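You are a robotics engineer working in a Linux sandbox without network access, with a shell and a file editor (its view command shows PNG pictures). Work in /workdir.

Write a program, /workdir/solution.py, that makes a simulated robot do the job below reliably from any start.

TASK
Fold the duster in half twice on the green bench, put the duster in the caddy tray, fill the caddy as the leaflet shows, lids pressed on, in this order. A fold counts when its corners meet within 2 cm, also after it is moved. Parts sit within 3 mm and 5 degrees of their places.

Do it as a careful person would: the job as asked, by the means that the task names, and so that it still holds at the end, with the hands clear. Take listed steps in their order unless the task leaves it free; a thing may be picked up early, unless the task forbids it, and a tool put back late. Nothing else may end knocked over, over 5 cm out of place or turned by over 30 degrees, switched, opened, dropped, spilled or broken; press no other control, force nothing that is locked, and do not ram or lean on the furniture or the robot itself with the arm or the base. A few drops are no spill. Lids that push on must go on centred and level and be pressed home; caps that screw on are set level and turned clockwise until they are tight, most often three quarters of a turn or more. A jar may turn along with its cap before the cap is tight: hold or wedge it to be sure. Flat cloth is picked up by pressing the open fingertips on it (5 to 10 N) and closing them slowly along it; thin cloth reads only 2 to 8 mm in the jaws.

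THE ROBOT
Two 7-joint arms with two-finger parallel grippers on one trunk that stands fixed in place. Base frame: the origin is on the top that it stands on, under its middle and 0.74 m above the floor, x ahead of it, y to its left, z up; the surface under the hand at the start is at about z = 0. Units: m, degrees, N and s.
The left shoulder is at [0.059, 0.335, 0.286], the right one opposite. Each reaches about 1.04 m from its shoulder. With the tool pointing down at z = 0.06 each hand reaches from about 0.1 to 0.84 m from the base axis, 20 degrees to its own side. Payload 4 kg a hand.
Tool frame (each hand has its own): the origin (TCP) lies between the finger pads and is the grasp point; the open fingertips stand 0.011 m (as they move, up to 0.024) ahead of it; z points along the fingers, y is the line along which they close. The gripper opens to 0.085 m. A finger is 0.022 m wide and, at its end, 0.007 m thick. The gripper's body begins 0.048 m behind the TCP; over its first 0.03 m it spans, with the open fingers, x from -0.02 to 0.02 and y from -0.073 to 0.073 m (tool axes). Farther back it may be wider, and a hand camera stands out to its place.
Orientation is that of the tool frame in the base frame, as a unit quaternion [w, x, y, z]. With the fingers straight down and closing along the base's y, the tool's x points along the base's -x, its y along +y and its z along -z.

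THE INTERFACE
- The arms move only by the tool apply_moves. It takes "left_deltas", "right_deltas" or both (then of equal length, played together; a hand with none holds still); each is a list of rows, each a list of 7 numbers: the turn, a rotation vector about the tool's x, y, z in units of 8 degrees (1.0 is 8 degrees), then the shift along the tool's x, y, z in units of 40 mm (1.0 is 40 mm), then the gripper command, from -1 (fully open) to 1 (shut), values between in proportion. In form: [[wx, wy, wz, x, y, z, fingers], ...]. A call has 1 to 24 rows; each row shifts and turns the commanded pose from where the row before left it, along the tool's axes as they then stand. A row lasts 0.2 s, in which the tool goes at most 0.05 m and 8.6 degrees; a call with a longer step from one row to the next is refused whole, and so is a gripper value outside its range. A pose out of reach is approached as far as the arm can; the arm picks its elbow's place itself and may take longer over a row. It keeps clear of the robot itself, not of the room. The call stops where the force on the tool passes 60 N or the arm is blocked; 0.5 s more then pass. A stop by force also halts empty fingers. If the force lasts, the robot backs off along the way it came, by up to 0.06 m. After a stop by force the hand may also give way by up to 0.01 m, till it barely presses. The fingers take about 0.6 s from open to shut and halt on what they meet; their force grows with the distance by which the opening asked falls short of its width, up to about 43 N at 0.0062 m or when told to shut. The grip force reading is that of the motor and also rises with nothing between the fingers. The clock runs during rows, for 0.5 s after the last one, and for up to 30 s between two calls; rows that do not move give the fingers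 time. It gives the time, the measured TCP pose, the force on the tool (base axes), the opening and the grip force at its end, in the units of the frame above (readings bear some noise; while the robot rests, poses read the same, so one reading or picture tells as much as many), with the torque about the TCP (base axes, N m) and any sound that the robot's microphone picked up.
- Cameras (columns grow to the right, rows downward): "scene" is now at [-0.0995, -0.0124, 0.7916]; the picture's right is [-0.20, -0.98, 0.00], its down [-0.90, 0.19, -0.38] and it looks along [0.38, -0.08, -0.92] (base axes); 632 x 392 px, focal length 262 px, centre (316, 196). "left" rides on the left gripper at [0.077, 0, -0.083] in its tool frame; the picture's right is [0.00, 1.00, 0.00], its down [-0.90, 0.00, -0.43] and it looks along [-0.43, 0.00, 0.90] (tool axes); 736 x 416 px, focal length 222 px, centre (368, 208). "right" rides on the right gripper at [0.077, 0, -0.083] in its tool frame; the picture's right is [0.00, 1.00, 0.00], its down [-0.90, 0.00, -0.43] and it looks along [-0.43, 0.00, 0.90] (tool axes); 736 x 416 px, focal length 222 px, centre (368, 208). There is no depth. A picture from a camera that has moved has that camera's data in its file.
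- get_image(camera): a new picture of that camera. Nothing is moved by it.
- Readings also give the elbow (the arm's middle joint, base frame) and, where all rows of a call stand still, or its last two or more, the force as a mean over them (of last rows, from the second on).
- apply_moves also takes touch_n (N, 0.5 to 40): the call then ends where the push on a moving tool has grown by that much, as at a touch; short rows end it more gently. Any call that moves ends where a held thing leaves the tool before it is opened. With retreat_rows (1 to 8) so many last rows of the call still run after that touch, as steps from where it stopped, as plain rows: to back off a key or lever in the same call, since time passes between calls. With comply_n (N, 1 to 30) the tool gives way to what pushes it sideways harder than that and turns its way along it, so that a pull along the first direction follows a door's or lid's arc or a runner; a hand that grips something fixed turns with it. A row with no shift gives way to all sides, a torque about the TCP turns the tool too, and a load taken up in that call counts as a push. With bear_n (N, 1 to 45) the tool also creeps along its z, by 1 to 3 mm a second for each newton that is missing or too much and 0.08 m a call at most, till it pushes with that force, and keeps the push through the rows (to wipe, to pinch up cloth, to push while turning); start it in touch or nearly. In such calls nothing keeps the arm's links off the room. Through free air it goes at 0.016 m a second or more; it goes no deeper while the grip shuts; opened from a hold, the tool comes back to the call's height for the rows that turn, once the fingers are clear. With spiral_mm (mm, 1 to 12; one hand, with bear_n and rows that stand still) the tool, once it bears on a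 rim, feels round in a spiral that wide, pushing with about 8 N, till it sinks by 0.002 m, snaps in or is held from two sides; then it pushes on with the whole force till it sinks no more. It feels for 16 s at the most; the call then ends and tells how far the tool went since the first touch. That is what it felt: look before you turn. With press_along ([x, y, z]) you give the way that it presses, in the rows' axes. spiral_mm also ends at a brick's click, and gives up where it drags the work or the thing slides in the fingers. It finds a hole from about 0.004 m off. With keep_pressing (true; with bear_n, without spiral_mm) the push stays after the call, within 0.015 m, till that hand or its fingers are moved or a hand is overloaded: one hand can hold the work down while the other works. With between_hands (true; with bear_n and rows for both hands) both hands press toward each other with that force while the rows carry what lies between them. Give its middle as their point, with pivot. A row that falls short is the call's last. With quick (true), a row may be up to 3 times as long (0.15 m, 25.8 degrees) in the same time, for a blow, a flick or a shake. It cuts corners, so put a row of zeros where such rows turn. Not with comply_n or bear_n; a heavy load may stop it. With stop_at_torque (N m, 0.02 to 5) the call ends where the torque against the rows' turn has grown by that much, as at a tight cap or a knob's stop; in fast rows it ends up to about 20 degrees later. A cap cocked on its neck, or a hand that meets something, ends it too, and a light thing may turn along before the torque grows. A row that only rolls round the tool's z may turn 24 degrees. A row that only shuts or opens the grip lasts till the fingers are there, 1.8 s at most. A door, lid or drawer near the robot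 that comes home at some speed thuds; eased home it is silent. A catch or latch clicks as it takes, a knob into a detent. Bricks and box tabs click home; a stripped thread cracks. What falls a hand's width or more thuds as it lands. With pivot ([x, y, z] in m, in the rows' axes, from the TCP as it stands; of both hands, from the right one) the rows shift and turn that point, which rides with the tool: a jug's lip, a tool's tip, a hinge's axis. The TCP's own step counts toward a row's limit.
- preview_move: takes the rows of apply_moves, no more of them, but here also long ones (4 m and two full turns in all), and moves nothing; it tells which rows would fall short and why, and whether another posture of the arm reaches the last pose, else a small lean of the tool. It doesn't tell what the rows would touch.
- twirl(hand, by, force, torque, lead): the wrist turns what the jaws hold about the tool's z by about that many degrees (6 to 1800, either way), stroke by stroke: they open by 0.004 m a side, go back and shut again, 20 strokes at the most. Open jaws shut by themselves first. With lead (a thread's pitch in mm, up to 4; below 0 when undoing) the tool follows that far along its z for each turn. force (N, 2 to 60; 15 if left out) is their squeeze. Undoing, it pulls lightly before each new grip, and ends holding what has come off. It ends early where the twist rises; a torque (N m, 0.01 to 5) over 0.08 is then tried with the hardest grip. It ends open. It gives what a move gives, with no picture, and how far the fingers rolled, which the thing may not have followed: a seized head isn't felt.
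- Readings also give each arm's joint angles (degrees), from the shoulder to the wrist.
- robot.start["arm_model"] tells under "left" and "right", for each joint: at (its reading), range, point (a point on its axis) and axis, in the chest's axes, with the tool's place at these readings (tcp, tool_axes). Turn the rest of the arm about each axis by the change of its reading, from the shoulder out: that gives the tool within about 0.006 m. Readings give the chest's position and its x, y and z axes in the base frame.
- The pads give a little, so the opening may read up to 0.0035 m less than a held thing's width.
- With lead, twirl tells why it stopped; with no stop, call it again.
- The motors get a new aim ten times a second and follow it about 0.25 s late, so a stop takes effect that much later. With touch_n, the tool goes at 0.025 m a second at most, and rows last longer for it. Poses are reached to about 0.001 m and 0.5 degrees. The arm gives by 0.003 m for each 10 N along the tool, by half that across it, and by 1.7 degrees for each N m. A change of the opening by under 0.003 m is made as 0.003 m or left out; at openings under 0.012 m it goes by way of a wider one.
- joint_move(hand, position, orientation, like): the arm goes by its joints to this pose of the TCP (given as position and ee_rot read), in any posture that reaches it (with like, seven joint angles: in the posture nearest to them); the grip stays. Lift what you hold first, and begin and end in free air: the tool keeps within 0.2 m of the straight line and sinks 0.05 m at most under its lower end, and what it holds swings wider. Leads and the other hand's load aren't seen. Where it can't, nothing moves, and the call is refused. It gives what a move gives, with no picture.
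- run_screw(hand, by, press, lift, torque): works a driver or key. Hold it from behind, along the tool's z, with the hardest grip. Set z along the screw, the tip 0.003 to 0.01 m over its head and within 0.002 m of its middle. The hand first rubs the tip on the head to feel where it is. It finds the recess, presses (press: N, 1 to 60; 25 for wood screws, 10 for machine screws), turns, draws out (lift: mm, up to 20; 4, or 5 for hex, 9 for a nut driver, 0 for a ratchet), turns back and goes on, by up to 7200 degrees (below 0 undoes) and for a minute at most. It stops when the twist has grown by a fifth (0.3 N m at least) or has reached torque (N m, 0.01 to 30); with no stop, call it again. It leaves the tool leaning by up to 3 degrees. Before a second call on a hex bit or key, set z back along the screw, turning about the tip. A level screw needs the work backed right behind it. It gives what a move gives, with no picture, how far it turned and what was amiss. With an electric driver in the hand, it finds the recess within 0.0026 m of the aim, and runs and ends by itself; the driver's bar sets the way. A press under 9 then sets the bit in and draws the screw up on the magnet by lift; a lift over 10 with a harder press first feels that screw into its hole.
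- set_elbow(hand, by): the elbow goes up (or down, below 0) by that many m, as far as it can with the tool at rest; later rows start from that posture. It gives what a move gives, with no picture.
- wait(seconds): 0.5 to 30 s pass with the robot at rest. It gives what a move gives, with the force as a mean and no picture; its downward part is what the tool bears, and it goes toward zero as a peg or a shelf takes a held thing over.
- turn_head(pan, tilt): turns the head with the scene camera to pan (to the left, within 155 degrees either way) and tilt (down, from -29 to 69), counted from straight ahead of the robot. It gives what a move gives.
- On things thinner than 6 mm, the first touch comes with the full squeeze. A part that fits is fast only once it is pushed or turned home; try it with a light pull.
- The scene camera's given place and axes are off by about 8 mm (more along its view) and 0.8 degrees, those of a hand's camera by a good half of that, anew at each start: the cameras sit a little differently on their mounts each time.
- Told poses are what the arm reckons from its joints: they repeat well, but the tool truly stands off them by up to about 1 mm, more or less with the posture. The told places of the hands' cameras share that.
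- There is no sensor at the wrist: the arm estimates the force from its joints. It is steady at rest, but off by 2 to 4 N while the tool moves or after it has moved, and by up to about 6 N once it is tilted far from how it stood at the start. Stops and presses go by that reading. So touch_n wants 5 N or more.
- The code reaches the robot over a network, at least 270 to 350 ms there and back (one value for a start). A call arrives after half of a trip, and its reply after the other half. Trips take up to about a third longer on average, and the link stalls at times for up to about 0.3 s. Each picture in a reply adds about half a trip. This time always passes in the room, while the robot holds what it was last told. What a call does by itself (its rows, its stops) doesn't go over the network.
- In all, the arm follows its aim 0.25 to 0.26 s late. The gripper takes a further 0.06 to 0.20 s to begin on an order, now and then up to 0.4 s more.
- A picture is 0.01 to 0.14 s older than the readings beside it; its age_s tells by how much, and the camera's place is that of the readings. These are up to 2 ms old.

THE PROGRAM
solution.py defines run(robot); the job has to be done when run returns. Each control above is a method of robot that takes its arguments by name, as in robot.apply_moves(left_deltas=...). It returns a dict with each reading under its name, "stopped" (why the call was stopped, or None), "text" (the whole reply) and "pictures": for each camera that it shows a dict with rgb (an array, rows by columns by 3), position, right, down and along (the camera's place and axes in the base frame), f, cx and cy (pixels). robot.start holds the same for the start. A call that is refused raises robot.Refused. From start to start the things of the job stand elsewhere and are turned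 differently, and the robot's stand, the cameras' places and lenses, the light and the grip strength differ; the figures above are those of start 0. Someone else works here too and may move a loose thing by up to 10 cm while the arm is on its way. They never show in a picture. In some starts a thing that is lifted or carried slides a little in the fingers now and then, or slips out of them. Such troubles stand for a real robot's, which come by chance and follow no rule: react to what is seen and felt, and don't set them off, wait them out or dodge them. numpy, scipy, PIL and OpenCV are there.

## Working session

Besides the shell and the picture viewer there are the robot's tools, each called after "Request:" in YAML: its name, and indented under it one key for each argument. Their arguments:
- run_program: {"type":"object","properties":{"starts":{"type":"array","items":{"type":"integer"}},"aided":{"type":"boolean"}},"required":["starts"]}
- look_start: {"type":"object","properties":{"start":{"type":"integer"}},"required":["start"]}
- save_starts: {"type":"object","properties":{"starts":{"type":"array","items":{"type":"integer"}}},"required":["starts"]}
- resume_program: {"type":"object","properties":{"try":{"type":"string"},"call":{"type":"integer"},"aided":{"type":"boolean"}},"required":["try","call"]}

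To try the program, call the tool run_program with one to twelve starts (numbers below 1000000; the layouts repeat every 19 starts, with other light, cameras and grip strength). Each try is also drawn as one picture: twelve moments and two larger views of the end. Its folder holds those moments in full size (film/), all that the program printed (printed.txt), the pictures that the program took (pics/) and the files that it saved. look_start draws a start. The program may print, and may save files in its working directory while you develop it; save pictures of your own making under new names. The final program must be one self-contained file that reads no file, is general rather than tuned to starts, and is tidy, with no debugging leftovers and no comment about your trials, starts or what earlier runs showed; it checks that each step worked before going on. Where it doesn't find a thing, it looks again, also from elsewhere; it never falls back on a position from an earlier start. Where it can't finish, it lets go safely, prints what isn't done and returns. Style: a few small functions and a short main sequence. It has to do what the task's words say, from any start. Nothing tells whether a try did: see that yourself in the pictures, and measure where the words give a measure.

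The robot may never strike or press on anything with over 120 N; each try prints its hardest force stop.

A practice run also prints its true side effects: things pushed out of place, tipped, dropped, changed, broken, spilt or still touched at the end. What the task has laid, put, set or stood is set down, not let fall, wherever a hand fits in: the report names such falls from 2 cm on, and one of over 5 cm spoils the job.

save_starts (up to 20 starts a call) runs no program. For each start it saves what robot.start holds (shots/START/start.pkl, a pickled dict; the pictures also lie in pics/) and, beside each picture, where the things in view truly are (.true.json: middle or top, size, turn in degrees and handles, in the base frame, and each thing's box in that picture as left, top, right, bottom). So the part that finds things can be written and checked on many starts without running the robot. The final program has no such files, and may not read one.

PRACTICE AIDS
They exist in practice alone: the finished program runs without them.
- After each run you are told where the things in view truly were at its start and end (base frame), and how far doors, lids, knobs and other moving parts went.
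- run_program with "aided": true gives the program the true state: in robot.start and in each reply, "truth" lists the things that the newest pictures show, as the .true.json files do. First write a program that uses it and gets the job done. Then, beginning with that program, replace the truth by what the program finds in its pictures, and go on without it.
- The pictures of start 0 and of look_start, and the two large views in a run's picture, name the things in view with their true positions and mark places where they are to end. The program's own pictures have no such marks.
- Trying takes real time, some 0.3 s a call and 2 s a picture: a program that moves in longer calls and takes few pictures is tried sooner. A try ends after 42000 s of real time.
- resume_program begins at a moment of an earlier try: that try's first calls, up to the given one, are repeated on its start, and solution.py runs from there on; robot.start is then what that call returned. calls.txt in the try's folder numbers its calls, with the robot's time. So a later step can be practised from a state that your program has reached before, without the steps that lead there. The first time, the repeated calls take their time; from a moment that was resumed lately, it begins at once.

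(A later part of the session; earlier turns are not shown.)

```bash
cd /workdir; cat dev/build.sh dev/devlib.py dev/exp_base.py dev/exp5.py dev/off.py
```

```text
#!/bin/bash
cd /workdir; cat $(ls src/*.py | grep -v 99_) dev/devlib.py "$@" > solution.py; python3 -m py_compile solution.py
import pickle, time, sys
_T0=time.time()
_LOG=open('log.txt','w') if __name__!='__main__' else sys.stdout
def log(*a):
    print(f'[{time.time()-_T0:5.0f}]',*[np.round(x,4).tolist() if isinstance(x,(np.ndarray,np.floating,float)) else x for x in a],file=_LOG,flush=True)
class Spy:
    def __init__(s,robot):
        s._r=robot; s.start=robot.start; s.Refused=robot.Refused; s.n=0; s.truth=robot.start.get('truth'); s.f=open('calls.pkl','wb'); s.t=0
        pickle.dump(('start',{},{k:v for k,v in robot.start.items() if k!='pictures'}),s.f)
    def __getattr__(s,n):
        def f(**kw):
            s.n+=1
            r=getattr(s._r,n)(**kw)
            s.t=r.get('time_s',s.t)
            if 'truth' in r and r['pictures']: s.truth=r['truth']
            d={k:v for k,v in r.items() if k!='pictures'}; d['cams']={c:{k:v for k,v in p.items() if k!='rgb'} for c,p in r['pictures'].items()}
            pickle.dump((n,kw,d),s.f); s.f.flush()
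            if r.get('stopped') and 'as much' not in r['stopped']: log('  call',s.n,r['stopped'])
            for k,v in r.items():
                if 'sound' in k or 'heard' in k or 'out of reach' in k: log('  call',s.n,k,v)
            return r
        return f
def true_things(rig,name):
    T=rig.robot.truth; T=T['things'] if isinstance(T,dict) else T
    return [t for t in T if t['name']==name]
def true_duster(rig,cam='scene',tag=''):
    rig.robot.get_image(camera=cam); t=true_things(rig,'duster')
    if t:
        C=np.array(t[0]['own_corners']); log(tag,'call',rig.robot.n,'t',rig.robot.t,'duster',t[0]['own_corners'],t[0]['lies_open'],t[0]['top_z']); return C
def info(rig,h,tag=''):
    L=rig.state; log(tag,h,'call',rig.robot.n,'t',L['time_s'],'p',L[h+'_position'],'F',L[h+'_wrist_force'],'w',L[h+'_grip_width'],'g',L[h+'_gripper_force'],'J',L[h+'_joint angles'])
def tip(point,R): return pose(np.array(point)-R[:,2]*.0245,R)
def near_yaw(yaw,ref): return ref+(yaw-ref+90)%180-90
def tips_of(rig,hands=HANDS): return {h:apply(rig.tool(h),(0,0,.0245)) for h in hands}
def tips2(rig): return np.array(list(tips_of(rig).values()))
def st(rig,tips,yaws,leans,square=False):
    F,bad=rig.stance(tips,yaws,leans,square)
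    if bad>.008: log('  stance short',bad,{h:np.round(p,3).tolist() for h,p in tips.items()})
    return F
def pinch(rig,points,yaws,leans,opening=.035,bear=8,then=()):
    rig.jaws({h:opening for h in points})
    low=st(rig,{h:level(p,.003) for h,p in points.items()},yaws,leans,True)
    low={h:shifted(f,Z*.011*abs(f[2,0])) for h,f in low.items()}
    F=[st(rig,*w) for w in then]
    rig.line_up({h:[shifted(low[h],Z*.05),low[h],*[f[h] for f in F]] for h in points})
    rig.glide({h:[low[h]] for h in points},.08)
    g0=1-2*opening/.085
    rows=np.c_[np.zeros((13,6)),[g0,g0,g0,g0,*np.linspace(g0,1,8),1]]
    for h in points: rig.opening[h]=0
    rig.play({h:rows for h in points},bear_n=bear)
    log('pinched call',rig.robot.n,[(h,rig.width(h),round(float(angle_between(rig.tool(h)[:3,2],-Z)))) for h in points])
def carry(rig,ways,speed=.12):
    F=[st(rig,*w) for w in ways]
    rig.glide({h:[f[h] for f in F] for h in F[0]},speed)
def release(rig,hands,w=.03,sweep={}):
    rig.jaws({h:w for h in hands},4)
    rig.glide({h:[shifted(rig.tool(h),sweep.get(h,Z*.01)),shifted(rig.tool(h),Z*.03+sweep.get(h,0)*1.2),shifted(rig.tool(h),Z*.06+sweep.get(h,0))] for h in hands},.07)
def overview(rig,c,tag,p=None):
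    rig.jaws({'left':.085})
    rig.travel('right',pose([c[0]-.0,c[1]+.03,.2],downward(-120,0)))
    rig.travel('left',pose([.44,c[1]+.45,.24],downward(200,-15)))
    return true_duster(rig,'left',tag)
def pair(l,r,lean=10,twist=0):
    b=bearing(l-r); return {'left':l,'right':r},{'left':b+180+twist,'right':b+180-twist},{'left':min(lean,15),'right':-lean}
STARTS={0: [0.4246, 0.1769, 0.2967], 1: [0.4418, 0.1262, 0.2593], 2: [0.4563, 0.056, 0.2677], 3: [0.4394, 0.1358, 0.2863], 4: [0.4511, 0.089, 0.2742], 5: [0.4522, 0.0832, 0.3067], 6: [0.3758, 0.0249, 0.2672], 7: [0.4154, 0.1979, 0.2984], 8: [0.3738, 0.0318, 0.3255], 9: [0.4453, 0.1134, 0.2506], 10: [0.5443, 0.2646, 0.2614], 11: [0.4461, 0.1124, 0.2299], 12: [0.5435, 0.009, 0.3041], 13: [0.4335, 0.1531, 0.2801], 14: [0.5361, 0.0898, 0.2304], 15: [0.3685, 0.0771, 0.3325], 16: [0.4225, 0.181, 0.3017], 17: [0.4461, 0.1124, 0.2301], 18: [0.5351, 0.0937, 0.2929]}
def which(rig): return min(STARTS,key=lambda s:norm(np.subtract(STARTS[s],rig.robot.start['left_position'])))
def run(robot):
    rig=Rig(Spy(robot)); c=np.array(true_things(rig,'care caddy')[0]['centre']); rig.caddy=pose(c)
    if hasattr(robot,'rig'): robot.rig=rig
    try: cloth(rig,c)
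    except Trouble as e: log('TROUBLE',e); print('TROUBLE',e)
VAR={0:('bis',.035,.014),1:('edge',.04,.010),5:('bis',.03,.011),9:('edge',.035,.012),2:('bis',.035,.014),3:('edge',.04,.010)}
def cloth(rig,c):
    rig.var=VAR.get(which(rig),VAR[0]); log(rig.var)
    spread(rig,c); fold1(rig,c); fold2(rig,c)
def grips(rig,A,B,side):
    kind,op,ins=rig.var; e=unit(level(A-B)); d=turn(Z,90*side)@e
    if kind=='bis': return np.array([A+unit(d-e)*ins,B+unit(d+e)*ins]),45*side,op,e,d
    return np.array([A-e*.012+d*ins,B+e*.012+d*ins]),0,op,e,d
def spread(rig,c):
    Ym=c[1]+.48
    rig.glide({h:[pose(level(rig.tool(h)[:3,3],.2),downward())] for h in HANDS})
    C=true_duster(rig); m=np.array(true_things(rig,'duster')[0]['centre'])
    b=unit(level(m-C[3])); yaw=near_yaw(bearing(b)-90,215)
    pinch(rig,{'left':C[3]+b*.014},{'left':yaw},{'left':0},.035)
    carry(rig,[({'left':p},{'left':yaw},{'left':0}) for p in (level(C[3],.03),np.array([.56,c[1]+.35,.05]),np.array([.62,c[1]+.35,.02]))])
    release(rig,['left'])
    C=overview(rig,c,'pulled')
    e=unit(level(C[1]-C[0])); b=bearing(e); d=unit(level(C[3]-C[0])); e1=turn(Z,90)@d
    half=.135
    def both(x,y,z,b,lean,half=half,tw=0): return pair(np.array([x,y,z])+half*heading(b),np.array([x,y,z])-half*heading(b),lean,tw)
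    m=(C[0]+C[1])/2; h0=norm(level(C[0]-C[1]))/2-.012
    up=[both(m[0],m[1],.04,b,10,h0,-35),both(.47,Ym-.02,.17,(b+95)/2,25,(h0+half)/2,-15),both(.56,Ym,.33,95,35),both(.62,Ym+.013,.32,95,35)]
    down=[both(x,Ym+(x-.47)*.087,z,95,l,half,tw) for x,z,l,tw in ((.62,.28,35,0),(.59,.24,35,0),(.47,.11,25,-15),(.33,.01,10,-45))]
    pinch(rig,*pair(C[1]+unit(d-e1)*.015,C[0]+unit(d+e1)*.015,5,-45),then=up+down)
    true_duster(rig,'left','pinched'); look(rig,'right')
    carry(rig,up)
    true_duster(rig,'scene','hang')
    carry(rig,down)
    true_duster(rig,'left','laid'); look(rig,'right')
    release(rig,HANDS,.03,{'left':heading(140)*.03,'right':heading(230)*.03})
def report(rig,tag,C,idx,e,d):
    B=np.array([e,d,Z])*1000; log('  REL',tag,*[(B@(C[i]-t)).round() for i,t in zip(idx,tips2(rig))])
def fold1(rig,c):
    C=overview(rig,c,'flat')
    if true_things(rig,'duster')[0]['lies_open']<.85: raise Trouble('not flat')
    o=np.argsort(C[:,1]); rt=sorted(o[:2],key=lambda i:-C[i,0]); lf=sorted(o[2:],key=lambda i:-C[i,0])
    P,tw,op,e,d=grips(rig,*C[rt],1)
    pinch(rig,*pair(*P,5,tw),op,then=[pair(*(P+Z*.15),5),pair(*(P+d*.16+Z*.01),5,-tw)])
    C=true_duster(rig,'left','pinched'); look(rig,'right'); report(rig,'pinched',C,rt,e,d)
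    P=tips2(rig)
    carry(rig,[pair(*(P*[1,1,0]+d*a+Z*z),5,tw*t) for a,z,t in ((0,.02,1),(-.01,.08,.5),(-.01,.15,0))],.08)
    C=true_duster(rig,'left','raised'); look(rig,'right'); P=tips2(rig); report(rig,'raised',C,rt,e,d)
    e=unit(level(C[lf[0]]-C[lf[1]])); d=turn(Z,90)@e
    Q=np.array([C[lf[0]]-e*.012-d*.022,C[lf[1]]+e*.012-d*.022])
    carry(rig,[pair(*((P+(Q-P)*a)*[1,1,0]+Z*z),5,-tw*a) for a,z in ((.3,.125),(.6,.085),(.85,.04),(1,.008))],.06)
    C=true_duster(rig,'left','over'); look(rig,'right'); report(rig,'over',C,rt,e,d); T=tips2(rig)
    k=tw/45
    release(rig,HANDS,.025,{'left':unit(d+e*k)*.035,'right':unit(d-e*k)*.035})
    rig.pairs=rt,lf; rig.T=T,e,d
def fold2(rig,c):
    C=overview(rig,c,'fold1'); rt,lf=rig.pairs; T,e,d=rig.T; B=np.array([e,d,Z])*1000
    log('  REL released',*((C[rt]-T*[1,1,0])@B.T).round(),'GAPS',*((C[rt]-C[lf])@B.T).round())
    d=unit(level(C[lf[0]]-C[lf[1]])); e=turn(Z,90)@d
    B,A=(C[rt]+C[lf])/2
    P,tw,op,e,d=grips(rig,A,A-e*.145,-1)
    pinch(rig,*pair(*P,15,tw),op,then=[pair(*(P+d*.14+Z*.1),15),pair(*(P+d*.265+Z*.015),15,-tw)])
    C=true_duster(rig,'left','pinched2'); look(rig,'right')
    P=tips2(rig); Q=np.array([B-e*.012-d*.022,B-e*.133-d*.022])
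    carry(rig,[pair(*((P+(Q-P)*a)*[1,1,0]+Z*z),15,tw*(1-2*a)) for a,z in ((.03,.02),(.25,.08),(.5,.105),(.75,.08),(.92,.04),(1,.014))],.08)
    true_duster(rig,'left','over2'); look(rig,'right'); log('tips',*tips2(rig))
    k=-tw/45
    release(rig,HANDS,.025,{'left':unit(d+e*k)*.035,'right':unit(d-e*k)*.035})
    C=overview(rig,c,'fold2'); log('GAP',norm(C[:,None]-C).max())
# offline stand-in for the robot: kinematics only
import pickle,glob,sys,numpy as np
sys.path.insert(0,'/workdir/dev')
def load_src(*extra):
    src=''.join(open(f).read() for f in sorted(glob.glob('/workdir/src/*.py')))+open('/workdir/dev/devlib.py').read()+''.join(open(f).read() for f in extra)
    import types
    m=types.ModuleType('__main__'); ns=m.__dict__; exec(compile(src,'/tmp/all.py','exec'),ns); open('/tmp/all.py','w').write(src); return ns
class Fake:
    class Refused(Exception): pass
    def __init__(s,ns,start):
        s.ns=ns; s.start=pickle.load(open(f'/workdir/shots/{start}/start.pkl','rb')); s.st=dict(s.start); s.t=0; s.n=0
        s.arms={h:ns['Arm'](s.start['arm_model'][h],s.start['chest position']) for h in ('left','right')}
        s.q={h:np.radians(s.start[h+'_joint angles']) for h in s.arms}; s.rig=None; s.verbose=True
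    def reply(s):
        st=dict(s.st); st['stopped']=None; s.n+=1
        for h,a in s.arms.items():
            T=a.forward(s.q[h][None])[0][0]; x,y,z,w=s.ns['Rotation'].from_matrix(T[:3,:3]).as_quat()
            st[h+'_position']=T[:3,3].tolist(); st[h+'_ee_rot']=[w,x,y,z]; st[h+'_joint angles']=np.degrees(s.q[h]).round(1).tolist()
        st['time_s']=round(s.t,1); s.st=st; return st
    def apply_moves(s,left_deltas=None,right_deltas=None,**kw):
        R=s.ns['Rotation']; rows={h:r for h,r in (('left',left_deltas),('right',right_deltas)) if r}
        T={h:s.arms[h].forward(s.q[h][None])[0][0] for h in rows}; n=len(next(iter(rows.values()))); worst={h:[1,99,True] for h in rows}; stop=None
        for i in range(n):
            for h in rows:
                r=np.array(rows[h][i]); assert np.linalg.norm(r[:3])*8<=8.6 and np.linalg.norm(r[3:6])*.04<=.05,r
                T[h]=T[h]@s.ns['pose'](r[3:6]*.04,R.from_rotvec(r[:3]*8,degrees=True).as_matrix())
                q,ok=s.arms[h].solve(T[h],s.q[h][None],12); s.q[h]=q[0]; worst[h][2]&=bool(ok[0]); s.st[h+'_grip_width']=(1-r[6])/2*.085
            s.t+=.2
            if s.rig:
                old=s.rig.state; s.rig.state=s.reply(); s.n-=1
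                for h in rows:
                    worst[h][0]=min(worst[h][0],s.rig.clearance(h,s.q[h][None])[0]); worst[h][1]=min(worst[h][1],s.arms[h].slack(s.q[h]))
                s.rig.state=old
            if 'touch_n' in kw and min(t[2,3] for t in T.values())<.026: stop='as much as was asked'; break
        s.t+=.9
        for h,w in worst.items():
            if s.verbose and (w[0]<-.003 or w[1]<0 or not w[2]): print('   !! call',s.n+1,h,'clear',round(w[0],3),'slack',round(w[1],1),'reached',w[2],np.degrees(s.q[h]).round(),T[h][:3,3].round(3))
        r=s.reply(); r['stopped']=stop; return r
    def joint_move(s,hand,position,orientation,like):
        s.t+=np.abs(np.degrees(s.q[hand])-like).max()/22+.9; s.q[hand]=np.radians(like); return s.reply()
    def wait(s,seconds): s.t+=seconds; return s.reply()
    def turn_head(s,**k): return s.reply()
```

View /workdir/start0/pics/000_scene.png

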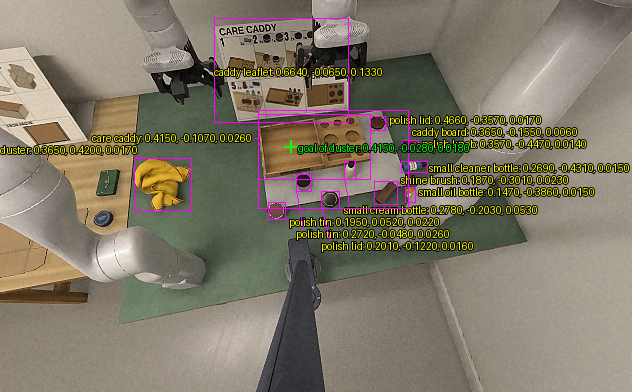

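```bash
cd /workdir; ls runs; ls runs/002_start0/pics runs/012_start1/pics; ls shots/0 shots/0/pics; python3 -c "
import json
t=json.load(open('shots/0/pics/000_scene.true.json'))
t=t['things'] if isinstance(t,dict) else t
for x in t: print(x)
"; cat dev/mont.py dev/g.py
```

```text
002_start0
003_start0
004_start0
005_start0
005_start1
005_start16
005_start5
006_start0
007_start2
008_start0
008_start1
008_start5
009_start0
009_start1
009_start5
010_start0
010_start1
010_start5
010_start9
011_start5
012_start0
012_start1
012_start2
012_start3
012_start5
012_start9
runs/002_start0/pics:
000_left.json
000_left.png
000_right.json
000_right.png
000_scene.json
000_scene.png
002_right.json
002_right.png
004_right.json
004_right.png
007_right.json
007_right.png
009_right.json
009_right.png
012_right.json
012_right.png
014_right.json
014_right.png
016_right.json
016_right.png
019_right.json
019_right.png
022_right.json
022_right.png
024_right.json
024_right.png
026_right.json
026_right.png
030_right.json
030_right.png
034_left.json
034_left.png

runs/012_start1/pics:
000_left.json
000_left.png
000_right.json
000_right.png
000_scene.json
000_scene.png
002_scene.json
002_scene.png
017_left.json
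017_left.png
025_left.json
025_left.png
027_right.json
027_right.png
031_scene.json
031_scene.png
034_left.json
034_left.png
035_right.json
035_right.png
043_left.json
043_left.png
054_left.json
054_left.png
055_right.json
055_right.png
057_left.json
057_left.png
058_right.json
058_right.png
062_left.json
062_left.png
063_right.json
063_right.png
071_left.json
071_left.png
079_left.json
079_left.png
080_right.json
080_right.png
084_left.json
084_left.png
085_right.json
085_right.png
093_left.json
093_left.png
shots/0:
pics
start.pkl

shots/0/pics:
000_left.json
000_left.png
000_left.true.json
000_right.json
000_right.png
000_right.true.json
000_scene.json
000_scene.png
000_scene.true.json
{'name': 'duster', 'centre': [0.365, 0.42, 0.017], 'corners': [[0.29, 0.347, 0.012], [0.409, 0.327, 0.001], [0.47, 0.46, 0.011], [0.268, 0.432, 0.014]], 'top_z': 0.056, 'own_corners': [[0.29, 0.347, 0.012], [0.268, 0.432, 0.014], [0.429, 0.43, 0.001], [0.409, 0.327, 0.001]], 'lies_open': 0.25, 'box': [134, 158, 191, 211]}
{'name': 'green bench', 'top': [0.375, -0.085, 0.0], 'size': [1.21, 0.83], 'yaw': 90.0}
{'name': 'caddy tray', 'top': [0.415, -0.028, 0.018], 'size': [0.19, 0.184], 'yaw': 90.0}
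{'name': 'small oil bottle', 'centre': [0.147, -0.386, 0.015], 'size': [0.03, 0.03, 0.082], 'yaw': -90.0, 'tilt': 90, 'foot_top_z': [-0.002, 0.032], 'box': [405, 187, 415, 202]}
{'name': 'small cleaner bottle', 'centre': [0.269, -0.431, 0.015], 'size': [0.03, 0.03, 0.082], 'yaw': 180.0, 'tilt': 90, 'foot_top_z': [-0.002, 0.032], 'box': [401, 161, 427, 172]}
{'name': 'small cream bottle', 'centre': [0.278, -0.203, 0.053], 'size': [0.03, 0.03, 0.082], 'yaw': 119.0, 'tilt': 0, 'foot_top_z': [0.012, 0.094], 'box': [344, 160, 355, 179]}
{'name': 'polish tin', 'centre': [0.195, 0.052, 0.022], 'size': [0.05, 0.05, 0.027], 'yaw': -177.0, 'tilt': 24, 'foot_top_z': [-0.001, 0.045], 'box': [268, 202, 285, 219]}
{'name': 'polish tin', 'centre': [0.272, -0.048, 0.026], 'size': [0.05, 0.05, 0.027], 'yaw': 83.0, 'tilt': 0, 'foot_top_z': [0.012, 0.039], 'box': [296, 174, 311, 191]}
{'name': 'shine brush', 'centre': [0.187, -0.301, 0.023], 'size': [0.08, 0.028, 0.031], 'yaw': 127.0, 'tilt': 15, 'foot_top_z': [-0.001, 0.047], 'box': [374, 181, 397, 204]}
{'name': 'polish knob', 'centre': [0.357, -0.447, 0.014], 'size': [0.03, 0.03, 0.046], 'yaw': -37.0, 'tilt': 97, 'foot_top_z': [-0.006, 0.033], 'box': [402, 140, 418, 149]}
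{'name': 'polish lid', 'centre': [0.466, -0.357, 0.017], 'size': [0.055, 0.055, 0.01], 'yaw': 21.0, 'tilt': 0, 'foot_top_z': [0.012, 0.022], 'box': [370, 116, 385, 130]}
{'name': 'polish lid', 'centre': [0.201, -0.122, 0.016], 'size': [0.055, 0.055, 0.01], 'yaw': -10.0, 'tilt': 24, 'foot_top_z': [-0.002, 0.033], 'box': [321, 191, 339, 208]}
{'name': 'care caddy', 'centre': [0.415, -0.107, 0.026], 'size': [0.36, 0.196, 0.028], 'yaw': -90.0, 'tilt': 0, 'foot_top_z': [0.012, 0.04], 'box': [258, 114, 370, 179]}
{'name': 'caddy board', 'centre': [0.365, -0.155, 0.006], 'size': [0.47, 0.32, 0.012], 'yaw': -90.0, 'tilt': 0, 'foot_top_z': [0.0, 0.012], 'box': [258, 110, 408, 208]}
{'name': 'caddy leaflet', 'centre': [0.664, -0.065, 0.133], 'size': [0.42, 0.193, 0.265], 'yaw': -93.0, 'tilt': 0, 'foot_top_z': [0.0, 0.265], 'box': [214, 18, 348, 122]}
import cv2,glob,sys,numpy as np
def mont(files,out,cols=2,scale=1.,rot=False):
    ims=[]
    for f in files:
        im=cv2.imread(f) if isinstance(f,str) else f
        if rot: im=im[::-1,::-1].copy()
        if scale!=1: im=cv2.resize(im,None,fx=scale,fy=scale,interpolation=cv2.INTER_CUBIC if scale>1 else cv2.INTER_AREA)
        if isinstance(f,str): cv2.putText(im,f.split('/')[-1][:-4],(5,18),0,.55,(0,0,255),2)
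        ims.append(im)
    H=max(i.shape[0] for i in ims);W=max(i.shape[1] for i in ims)
    ims=[cv2.copyMakeBorder(i,0,H-i.shape[0],0,W-i.shape[1],0) for i in ims]
    while len(ims)%cols: ims.append(ims[0]*0)
    cv2.imwrite(out,np.vstack([np.hstack(ims[i:i+cols]) for i in range(0,len(ims),cols)]))
if __name__=='__main__':
    mont(sys.argv[5:],sys.argv[1],int(sys.argv[2]),float(sys.argv[3]),int(sys.argv[4]))
import json,cv2,numpy as np
def load(f):
    p=json.load(open(f[:-4]+'.json')); p={k:np.array(v) if isinstance(v,list) else v for k,v in p.items()}; p['rgb']=cv2.imread(f)[:,:,::-1].copy(); return p
def ray(p,u,v): 
    d=p['along']+p['right']*(u-p['cx'])/p['f']+p['down']*(v-p['cy'])/p['f']; return d/np.linalg.norm(d)
def hit(p,u,v,ax,val):
    d=ray(p,u,v); return p['position']+d*(val-p['position'][ax])/d[ax]
def tri(obs):
    A=np.zeros((3,3));b=np.zeros(3)
    for p,u,v in obs:
        d=ray(p,u,v);M=np.eye(3)-np.outer(d,d);A+=M;b+=M@p['position']
    return np.linalg.solve(A,b)
def proj(p,X):
    v=np.asarray(X)-p['position']; return np.stack([v@p['right'],v@p['down']],-1)/(v@p['along'])[...,None]*p['f']+[p['cx'],p['cy']]
```

```bash
cd /workdir; python3 dev/mont.py v/a.png 2 1 0 runs/002_start0/pics/{009,012,014,016,019,022,024,026}_right.png
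```

```text
(no output)
```

View /workdir/v/a.png

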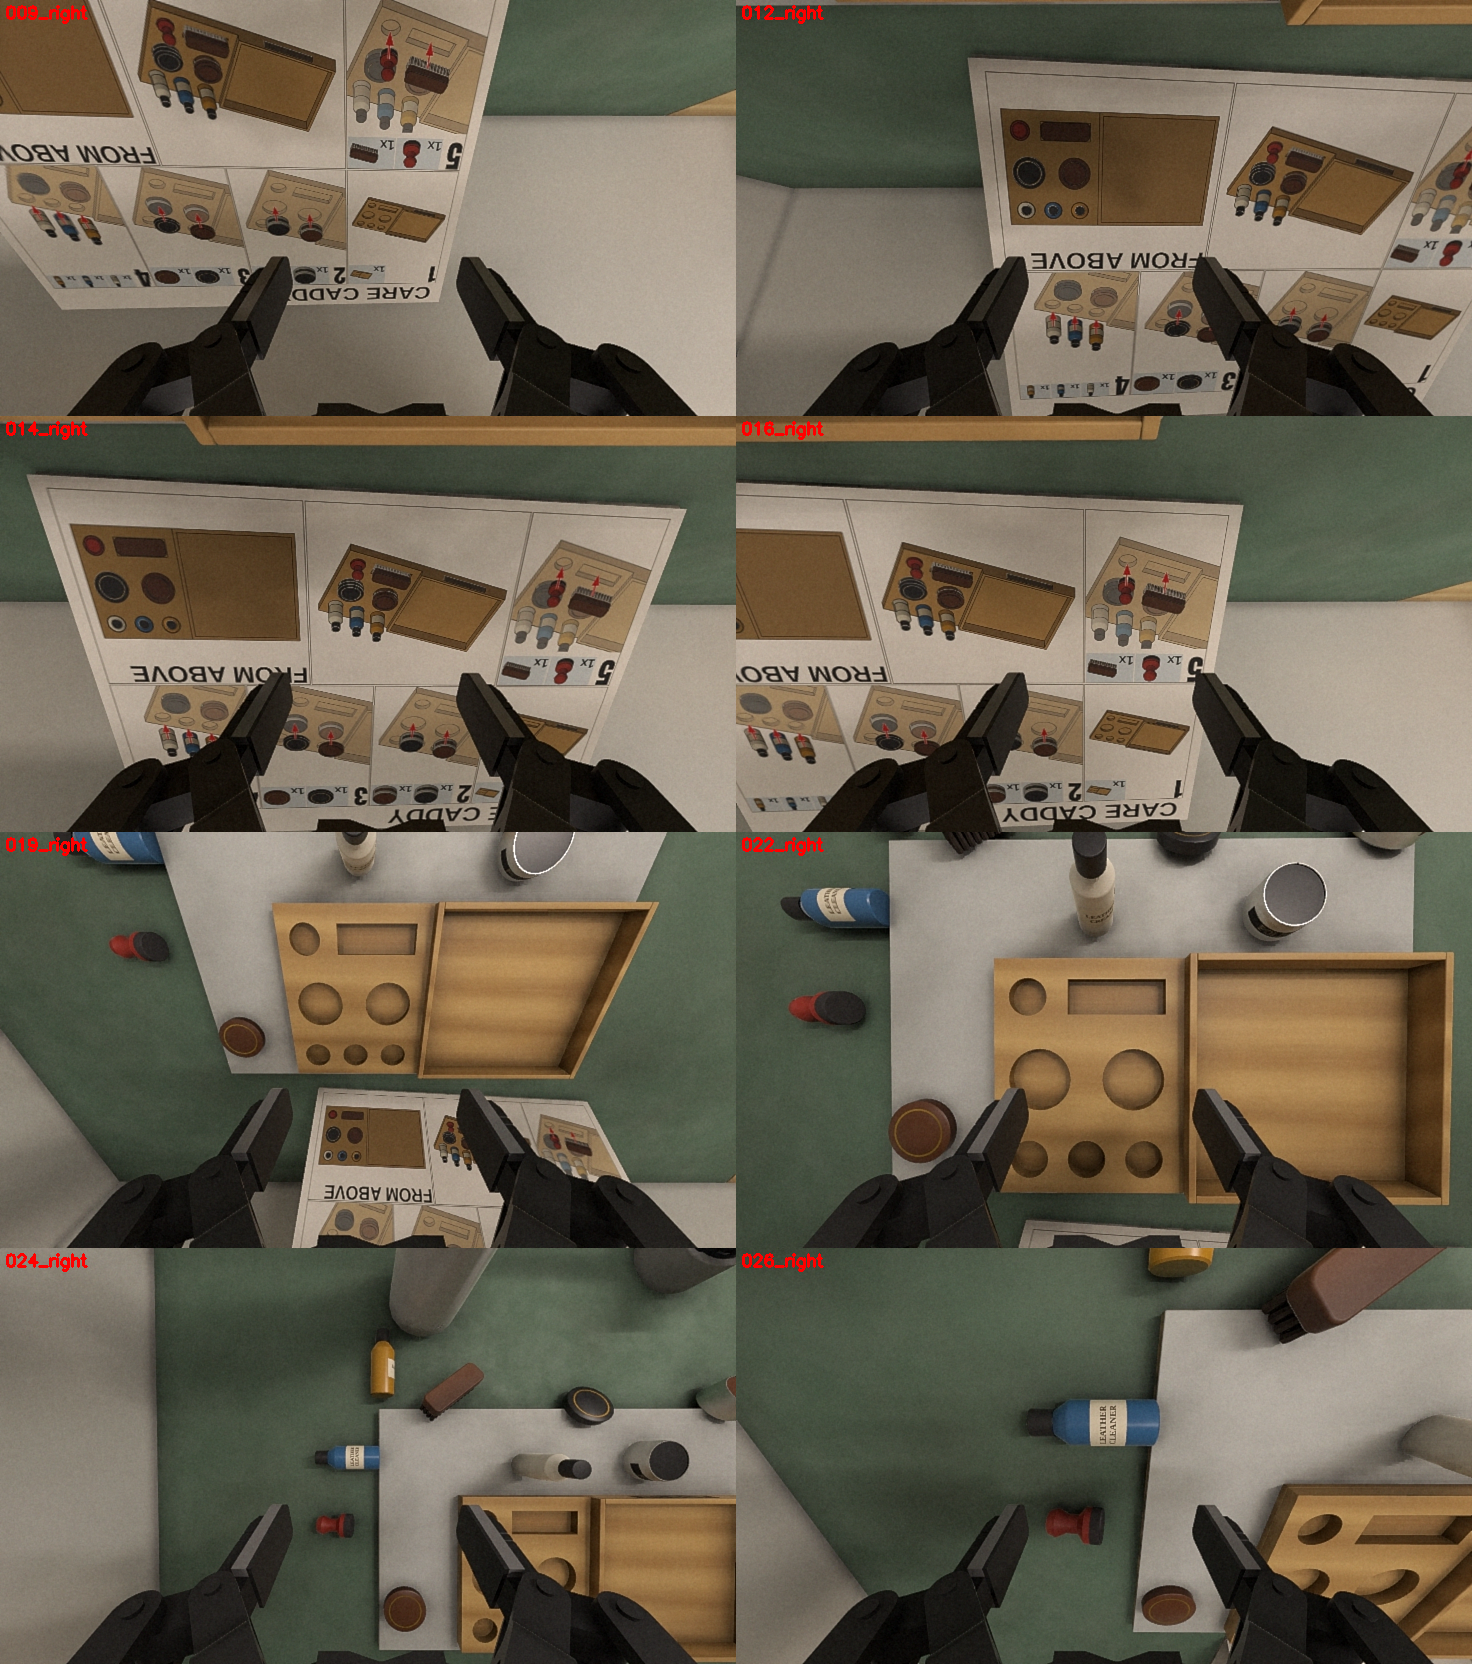

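```bash
cd /workdir; python3 - <<'E'
import json,glob
for s in range(19):
    T={}
    for cam in ('scene','right','left'):
        t=json.load(open(f'shots/{s}/pics/000_{cam}.true.json')); t=t['things'] if isinstance(t,dict) else t
        for x in t:
            if 'tilt' in x: T[(x['name'],tuple(x['centre']))]=x
    c=[x for x in T.values() if x['name']=='care caddy'][0]['centre']
    o=[]
    for (n,p),x in sorted(T.items()):
        k={'small oil bottle':'oil','small cleaner bottle':'cle','small cream bottle':'cre','polish tin':'tin','polish lid':'lid','shine brush':'bru','polish knob':'kno'}.get(n)
        if k: o.append(f"{k}({p[0]*100:.0f},{p[1]*100:.0f}{',t%d'%x['tilt'] if x['tilt'] else ''}{',y%d'%x['yaw'] if x['tilt']>60 or k=='bru' else ''})")
    print(s,f'c({c[0]*100:.0f},{c[1]*100:.0f})',' '.join(o))
E
```

```text
0 c(42,-11) kno(36,-45,t97,y-37) lid(20,-12,t24) lid(47,-36) tin(20,5,t24) tin(27,-5) bru(19,-30,t15,y127) cle(27,-43,t90,y180) cre(28,-20) oil(15,-39,t90,y-90)
1 c(36,-16) kno(26,-43) lid(18,-17) lid(19,-32) tin(18,-5) tin(18,4,t22) bru(18,-41,y-102) cle(26,-38) cre(31,-40) oil(41,-49,t90,y2)
2 c(42,-21) kno(41,-55,t97,y-157) lid(22,-19) lid(26,-31) tin(19,-11,t21) tin(21,-2) bru(23,-51,t16,y149) cle(30,-42) cre(38,-43) oil(34,-55,t90,y-1)
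3 c(36,-16) kno(38,-40) lid(17,-17) lid(20,-27) tin(17,-10) tin(20,-1) bru(18,-35,y-77) cle(21,-48,t90,y0) cre(44,-37) oil(47,-49,t90,y2)
4 c(42,-16) kno(50,-50,t97,y0) lid(21,-31) lid(25,-18) tin(22,1) tin(33,-39) bru(21,-41,y162) cle(48,-37) cre(43,-48,t90,y-1) oil(36,-49,t90,y2)
5 c(42,-21) kno(32,-55,t97,y-170) lid(23,-31) lid(25,-23) tin(19,-13,t21) tin(21,-5) bru(19,-45,t15,y162) cle(57,-51,t90,y-112) cre(47,-55,t90,y-179) oil(27,-39)
6 c(42,-21) kno(31,-48) lid(20,-24,t23) lid(24,-34) tin(22,-3) tin(28,-10) bru(44,-52,t87,y6) cle(21,-44) cre(38,-42)
7 c(42,-11) kno(22,-39) lid(25,-22) lid(25,-13) tin(21,-2) tin(23,9,t22) bru(21,-31,y47) cle(52,-34) cre(33,-43,t90,y0) oil(39,-41)
8 c(42,-21) kno(37,-43) lid(21,-24) lid(22,-32) tin(25,-14) tin(26,-4) bru(16,-43,t87,y77) cle(50,-44) cre(32,-53,t90,y-176) oil(45,-42)
9 c(36,-16) kno(45,-39) lid(20,-27) lid(20,-18) tin(16,1) tin(19,-10) bru(14,-43,t13,y-153) cle(30,-40) cre(25,-50,t90,y0) oil(38,-40)
10 c(42,-11) kno(26,-36) lid(20,-22,t22) lid(21,-13) tin(20,-5,t24) tin(23,5) bru(22,-30,y14) cle(47,-32) cre(40,-35) oil(48,-45,t90,y-1)
11 c(36,-16) kno(27,-42) lid(17,-17) lid(19,-29) tin(20,-10) tin(20,-1) bru(16,-41,y84) cle(38,-37) cre(34,-42) oil(44,-49,t90,y-1)
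12 c(42,-21) kno(41,-53,t97,y6) lid(22,-31) lid(22,-22) tin(25,-14) tin(25,-6) bru(24,-43,y-90) cle(50,-55,t90,y-180) cre(35,-54,t90,y178) oil(22,-55,t90,y180)
13 c(42,-11) kno(32,-46,t97,y170) lid(22,-12) lid(25,-22) tin(20,1,t24) tin(27,3) bru(28,-33,y4) cle(36,-34) cre(16,-34,t90,y89) oil(48,-37)
14 c(42,-21) kno(28,-55,t97,y8) lid(22,-32) lid(26,-22) tin(24,-4) tin(25,-13) cle(24,-42) cre(35,-42) oil(41,-55,t90,y0)
15 c(42,-21) kno(14,-38,t97,y-101) lid(19,-31,t18) lid(25,-22) tin(23,-2) tin(25,-14) bru(19,-52,t87,y147) cle(29,-48) cre(44,-46) oil(38,-53,t90,y0)
16 c(42,-11) kno(36,-44,t97,y-10) lid(23,-14) lid(25,-22) tin(20,5,t27) tin(25,-4) bru(21,-40,t23,y26) cle(49,-44,t90,y-179) cre(36,-34) oil(31,-32)
17 c(36,-16) kno(24,-42) lid(20,-27) lid(20,-18) tin(15,4,t22) tin(16,-11) bru(21,-33,y171) cle(54,-40,t90,y-93) cre(28,-49,t90,y-6) oil(42,-41)
18 c(42,-16) kno(30,-40) lid(21,-19) lid(25,-27) tin(21,-10) tin(22,-2) bru(20,-35,t18,y-177) cle(51,-43) cre(41,-37) oil(39,-48,t90,y0)
```

```bash
cd /workdir; cat runs/002_start0/pics/014_right.json; echo; cat > dev/exp6.py <<'E'
def cloth(rig,c):
    c=level(c)
    rig.robot.get_image(camera='scene')
    def view(h,x,y,z,yaw,lean):
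        rig.travel(h,pose(c+[x,y,z],downward(yaw,lean))); look(rig,h); log(h,x,y,yaw,'call',rig.robot.n,'t',rig.robot.t,np.degrees(rig.joints(h)).round())
    rig.glide({h:[pose(level(rig.tool(h)[:3,3],.24),downward())] for h in HANDS})
    view('left',-.02,.5,.2,0,-15)
    view('right',-.0,-.08,.17,0,-10)
    L=true_things(rig,'caddy leaflet')
    if L:
        p=np.array(L[0]['centre'])-c; view('right',p[0]-.17,min(p[1],.05),.2,0,30)
    view('right',-.10,.02,.17,-90,-15)
    view('right',-.20,-.12,.17,-180,-15)
    view('right',-.08,-.34,.17,-90,-15)
    view('left',-.0,.15,.17,0,-10)
    view('left',-.05,.08,.17,270,-15)
    view('left',-.07,.15,.17,180,-15)
    view('left',.0,.45,.24,200,-15)
E
cat dev/t_exp5.py
```

```text
{"position": [0.4459, -0.0638, 0.1244], "right": [-0.0009, 1.0, -0.0036], "down": [0.2504, 0.0037, 0.9682], "along": [0.9682, -0.0, -0.2504], "f": 221.8, "cx": 368.0, "cy": 208.0, "age_s": 0.019}
import sys; sys.path.insert(0,'/workdir/dev')
from off import *; from truth_tab import truth
for s in map(int,sys.argv[1:]):
    ns=load_src('/workdir/dev/why.py','/workdir/dev/exp_base.py','/workdir/dev/exp5.py'); f=Fake(ns,s); T=truth(s); f.start['truth']=T
    c=np.array([t for t in T if t['name']=='care caddy'][0]['centre']); D=[t for t in T if t['name']=='duster'][0]; Ym=c[1]+.48
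    ns['look']=lambda *a:None; ns['info']=lambda *a:None
    def td(rig,cam='scene',tag=''):
        D['lies_open']=1
        if tag=='pulled': return np.array([[.39,c[1]+.34,0],[.34,c[1]+.51,0],[0,0,0],[.65,c[1]+.37,0]])
        if tag=='flat': return np.array([[x-y*.087,Ym+y+(x-.47)*.087,0] for x,y in((.32,.15),(.62,.15),(.62,-.15),(.32,-.15))])
        if tag=='raised': return np.array([[x-y*.087,Ym+y+(x-.47)*.087,0] for x,y in((.32,.02),(.62,.02),(.62,-.15),(.32,-.15))])
        if tag=='fold1': return np.array([[x-y*.087,Ym+y+(x-.47)*.087,0] for x,y in((.32,.02),(.62,.02),(.62,.02),(.32,.02))])
        return np.array(D['own_corners'])
    ns['true_duster']=td
    print('start',s,c); ns['run'](f); print('  t',f.t,f.n)
```

```bash
cd /workdir; sed -i "s/view('right',p\[0\]-.17,min(p\[1\],.05),.2,0,30)/view('right',p[0]-.15,min(p[1],.05),.17,0,45)/" dev/exp6.py
cat > dev/t_any.py <<'E'
import sys; sys.path.insert(0,'/workdir/dev')
from off import *; from truth_tab import truth
Fake.get_image=lambda s,camera:{'pictures':{}}
for s in map(int,sys.argv[2:]):
    ns=load_src('/workdir/dev/why.py','/workdir/dev/exp_base.py',sys.argv[1]); f=Fake(ns,s); T=truth(s); f.start['truth']=T
    ns['look']=lambda *a:None; ns['info']=lambda *a:None
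    print('start',s); ns['run'](f); print('  t',f.t,f.n)
E
python3 dev/t_any.py dev/exp6.py 0 3 5 2>&1 | tail -50
```

```text
start 0
[    0] left -0.02 0.5 0 call 3 t 5.0 [-51.0, 41.0, -70.0, 100.0, 34.0, 82.0, 152.0]
[    0] right -0.0 -0.08 0 call 4 t 6.7 [6.0, 27.0, -18.0, 101.0, 5.0, 62.0, 154.0]
[    0] right 0.099 0.042 0 call 5 t 12.6 [48.0, 27.0, 0.0, 122.0, 95.0, 32.0, 46.0]
[    0] right -0.1 0.02 -90 call 6 t 17.1 [15.0, 13.0, -21.0, 124.0, -13.0, 36.0, 66.0]
[    0]   frame 0 no IK
[    0] TROUBLE the right arm has no clear way to [ 0.21 -0.23  0.17]
TROUBLE the right arm has no clear way to [ 0.21 -0.23  0.17]
  t 17.058978507013606 5
start 3
[    0] left -0.02 0.5 0 call 3 t 5.1 [-49.0, 32.0, -68.0, 110.0, 26.0, 74.0, 150.0]
[    0] right -0.0 -0.08 0 call 4 t 6.6 [142.0, -42.0, 101.0, 114.0, 37.0, 70.0, 123.0]
[    0] right 0.101 0.03 0 call 6 t 12.7 [54.0, 21.0, 8.0, 136.0, 109.0, 30.0, 30.0]
[    0] right -0.1 0.02 -90 call 7 t 17.2 [27.0, 4.0, -2.0, 135.0, -22.0, 36.0, 79.0]
[    0]   frame 0 no IK
[    0] TROUBLE the right arm has no clear way to [ 0.16 -0.28  0.17]
TROUBLE the right arm has no clear way to [ 0.16 -0.28  0.17]
  t 17.155458296602347 6
start 5
[    0] left -0.02 0.5 0 call 3 t 4.0 [-36.0, 38.0, -66.0, 101.0, 28.0, 78.0, 142.0]
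[    0] right -0.0 -0.08 0 call 4 t 6.5 [40.0, 29.0, 49.0, 107.0, -22.0, 66.0, -162.0]
[    0] right 0.101 -0.037 0 call 5 t 9.4 [22.0, 19.0, 3.0, 140.0, -31.0, -26.0, -166.0]
[    0] right -0.1 0.02 -90 call 7 t 19.4 [53.0, 8.0, 45.0, 132.0, 150.0, -44.0, -77.0]
[    0]   frame 0 no IK
[    0] TROUBLE the right arm has no clear way to [ 0.21 -0.33  0.17]
TROUBLE the right arm has no clear way to [ 0.21 -0.33  0.17]
  t 19.401235376254323 6
```

```bash
cd /workdir; python3 - <<'E'
s=open('dev/exp6.py').read()
s=s.replace("""    view('right',-.10,.02,.17,-90,-15)
    view('right',-.20,-.12,.17,-180,-15)
    view('right',-.08,-.34,.17,-90,-15)
""","""    view('right',-.11,-.25,.2,0,-12)
    view('right',-.10,.02,.17,-90,-15)
    view('right',-.08,-.10,.18,-180,0)
    view('right',-.05,-.34,.18,-90,-15)
""")
open('dev/exp6.py','w').write(s)
E
python3 dev/t_any.py dev/exp6.py 0 3 5 2>&1 | tail -50 | cut -c1-120
```

```text
start 0
[    0] left -0.02 0.5 0 call 3 t 5.0 [-51.0, 41.0, -70.0, 100.0, 34.0, 82.0, 152.0]
[    0] right -0.0 -0.08 0 call 4 t 6.7 [6.0, 27.0, -18.0, 101.0, 5.0, 62.0, 154.0]
[    0] right 0.099 0.042 0 call 5 t 12.6 [48.0, 27.0, 0.0, 122.0, 95.0, 32.0, 46.0]
[    0] right -0.11 -0.25 0 call 7 t 22.9 [58.0, 25.0, 85.0, 122.0, -20.0, 69.0, -142.0]
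[    0] right -0.1 0.02 -90 call 9 t 32.3 [-19.0, 27.0, -69.0, 123.0, 24.0, 38.0, 27.0]
[    0] right -0.08 -0.1 -180 call 10 t 36.4 [-11.0, 13.0, -41.0, 122.0, 12.0, 49.0, -37.0]
[    0] right -0.05 -0.34 -90 call 11 t 40.5 [-74.0, 28.0, -56.0, 112.0, 11.0, 57.0, 103.0]
[    0] left -0.0 0.15 0 call 12 t 43.8 [3.0, 47.0, -60.0, 87.0, 33.0, 75.0, 114.0]
[    0] left -0.05 0.08 270 call 14 t 57.0 [69.0, 39.0, 24.0, 82.0, -5.0, 74.0, -136.0]
[    0] left -0.07 0.15 180 call 15 t 61.1 [59.0, 17.0, 6.0, 117.0, 17.0, 38.0, -66.0]
[    0] left 0.0 0.45 200 call 16 t 64.2 [27.0, 1.0, 25.0, 121.0, 7.0, 44.0, -27.0]
  t 64.22541290697292 15
start 3
[    0] left -0.02 0.5 0 call 3 t 5.1 [-49.0, 32.0, -68.0, 110.0, 26.0, 74.0, 150.0]
[    0] right -0.0 -0.08 0 call 4 t 6.6 [142.0, -42.0, 101.0, 114.0, 37.0, 70.0, 123.0]
[    0] right 0.101 0.03 0 call 6 t 12.7 [54.0, 21.0, 8.0, 136.0, 109.0, 30.0, 30.0]
[    0] right -0.11 -0.25 0 call 8 t 22.4 [57.0, 14.0, 88.0, 128.0, -8.0, 62.0, -144.0]
[    0] right -0.1 0.02 -90 call 10 t 32.4 [-38.0, 20.0, -80.0, 134.0, 15.0, 34.0, 38.0]
[    0] right -0.08 -0.1 -180 call 11 t 36.5 [-41.0, 6.0, -62.0, 131.0, 7.0, 47.0, -25.0]
[    0] right -0.05 -0.34 -90 call 12 t 40.6 [-83.0, 26.0, -52.0, 114.0, 9.0, 58.0, 117.0]
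[    0] left -0.0 0.15 0 call 13 t 43.9 [12.0, 44.0, -55.0, 88.0, 28.0, 71.0, 109.0]
[    1] left -0.05 0.08 270 call 15 t 57.2 [75.0, 41.0, 24.0, 78.0, -7.0, 77.0, -143.0]
[    1] left -0.07 0.15 180 call 16 t 61.3 [70.0, 19.0, 6.0, 114.0, 17.0, 42.0, -76.0]
[    1] left 0.0 0.45 200 call 17 t 64.4 [44.0, -5.0, 27.0, 127.0, 16.0, 47.0, -47.0]
  t 64.35678519408066 16
start 5
[    0] left -0.02 0.5 0 call 3 t 4.0 [-36.0, 38.0, -66.0, 101.0, 28.0, 78.0, 142.0]
[    0] right -0.0 -0.08 0 call 4 t 6.5 [40.0, 29.0, 49.0, 107.0, -22.0, 66.0, -162.0]
[    0] right 0.101 -0.037 0 call 5 t 9.4 [22.0, 19.0, 3.0, 140.0, -31.0, -26.0, -166.0]
[    0] right -0.11 -0.25 0 call 6 t 12.5 [28.0, 19.0, 64.0, 118.0, -11.0, 64.0, -138.0]
[    0] right -0.1 0.02 -90 call 8 t 22.7 [-47.0, 26.0, -78.0, 129.0, 20.0, 39.0, 46.0]
[    0] right -0.08 -0.1 -180 call 9 t 26.8 [-39.0, 11.0, -50.0, 126.0, 12.0, 48.0, -18.0]
[    0] right -0.05 -0.34 -90 call 10 t 30.9 [-84.0, 42.0, -66.0, 101.0, 25.0, 68.0, 102.0]
[    0] left -0.0 0.15 0 call 11 t 34.2 [18.0, 52.0, -54.0, 72.0, 32.0, 79.0, 111.0]
[    0] left -0.05 0.08 270 call 13 t 47.5 [69.0, 50.0, 20.0, 59.0, -6.0, 86.0, -143.0]
[    0] left -0.07 0.15 180 call 14 t 51.6 [63.0, 27.0, 2.0, 101.0, 17.0, 46.0, -73.0]
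[    0] left 0.0 0.45 200 call 15 t 54.7 [36.0, 4.0, 15.0, 118.0, 12.0, 47.0, -48.0]
  t 54.72176876367599 14
```

```bash
cd /workdir; dev/build.sh dev/why.py dev/exp_base.py dev/exp6.py
```

```text
(no output)
```

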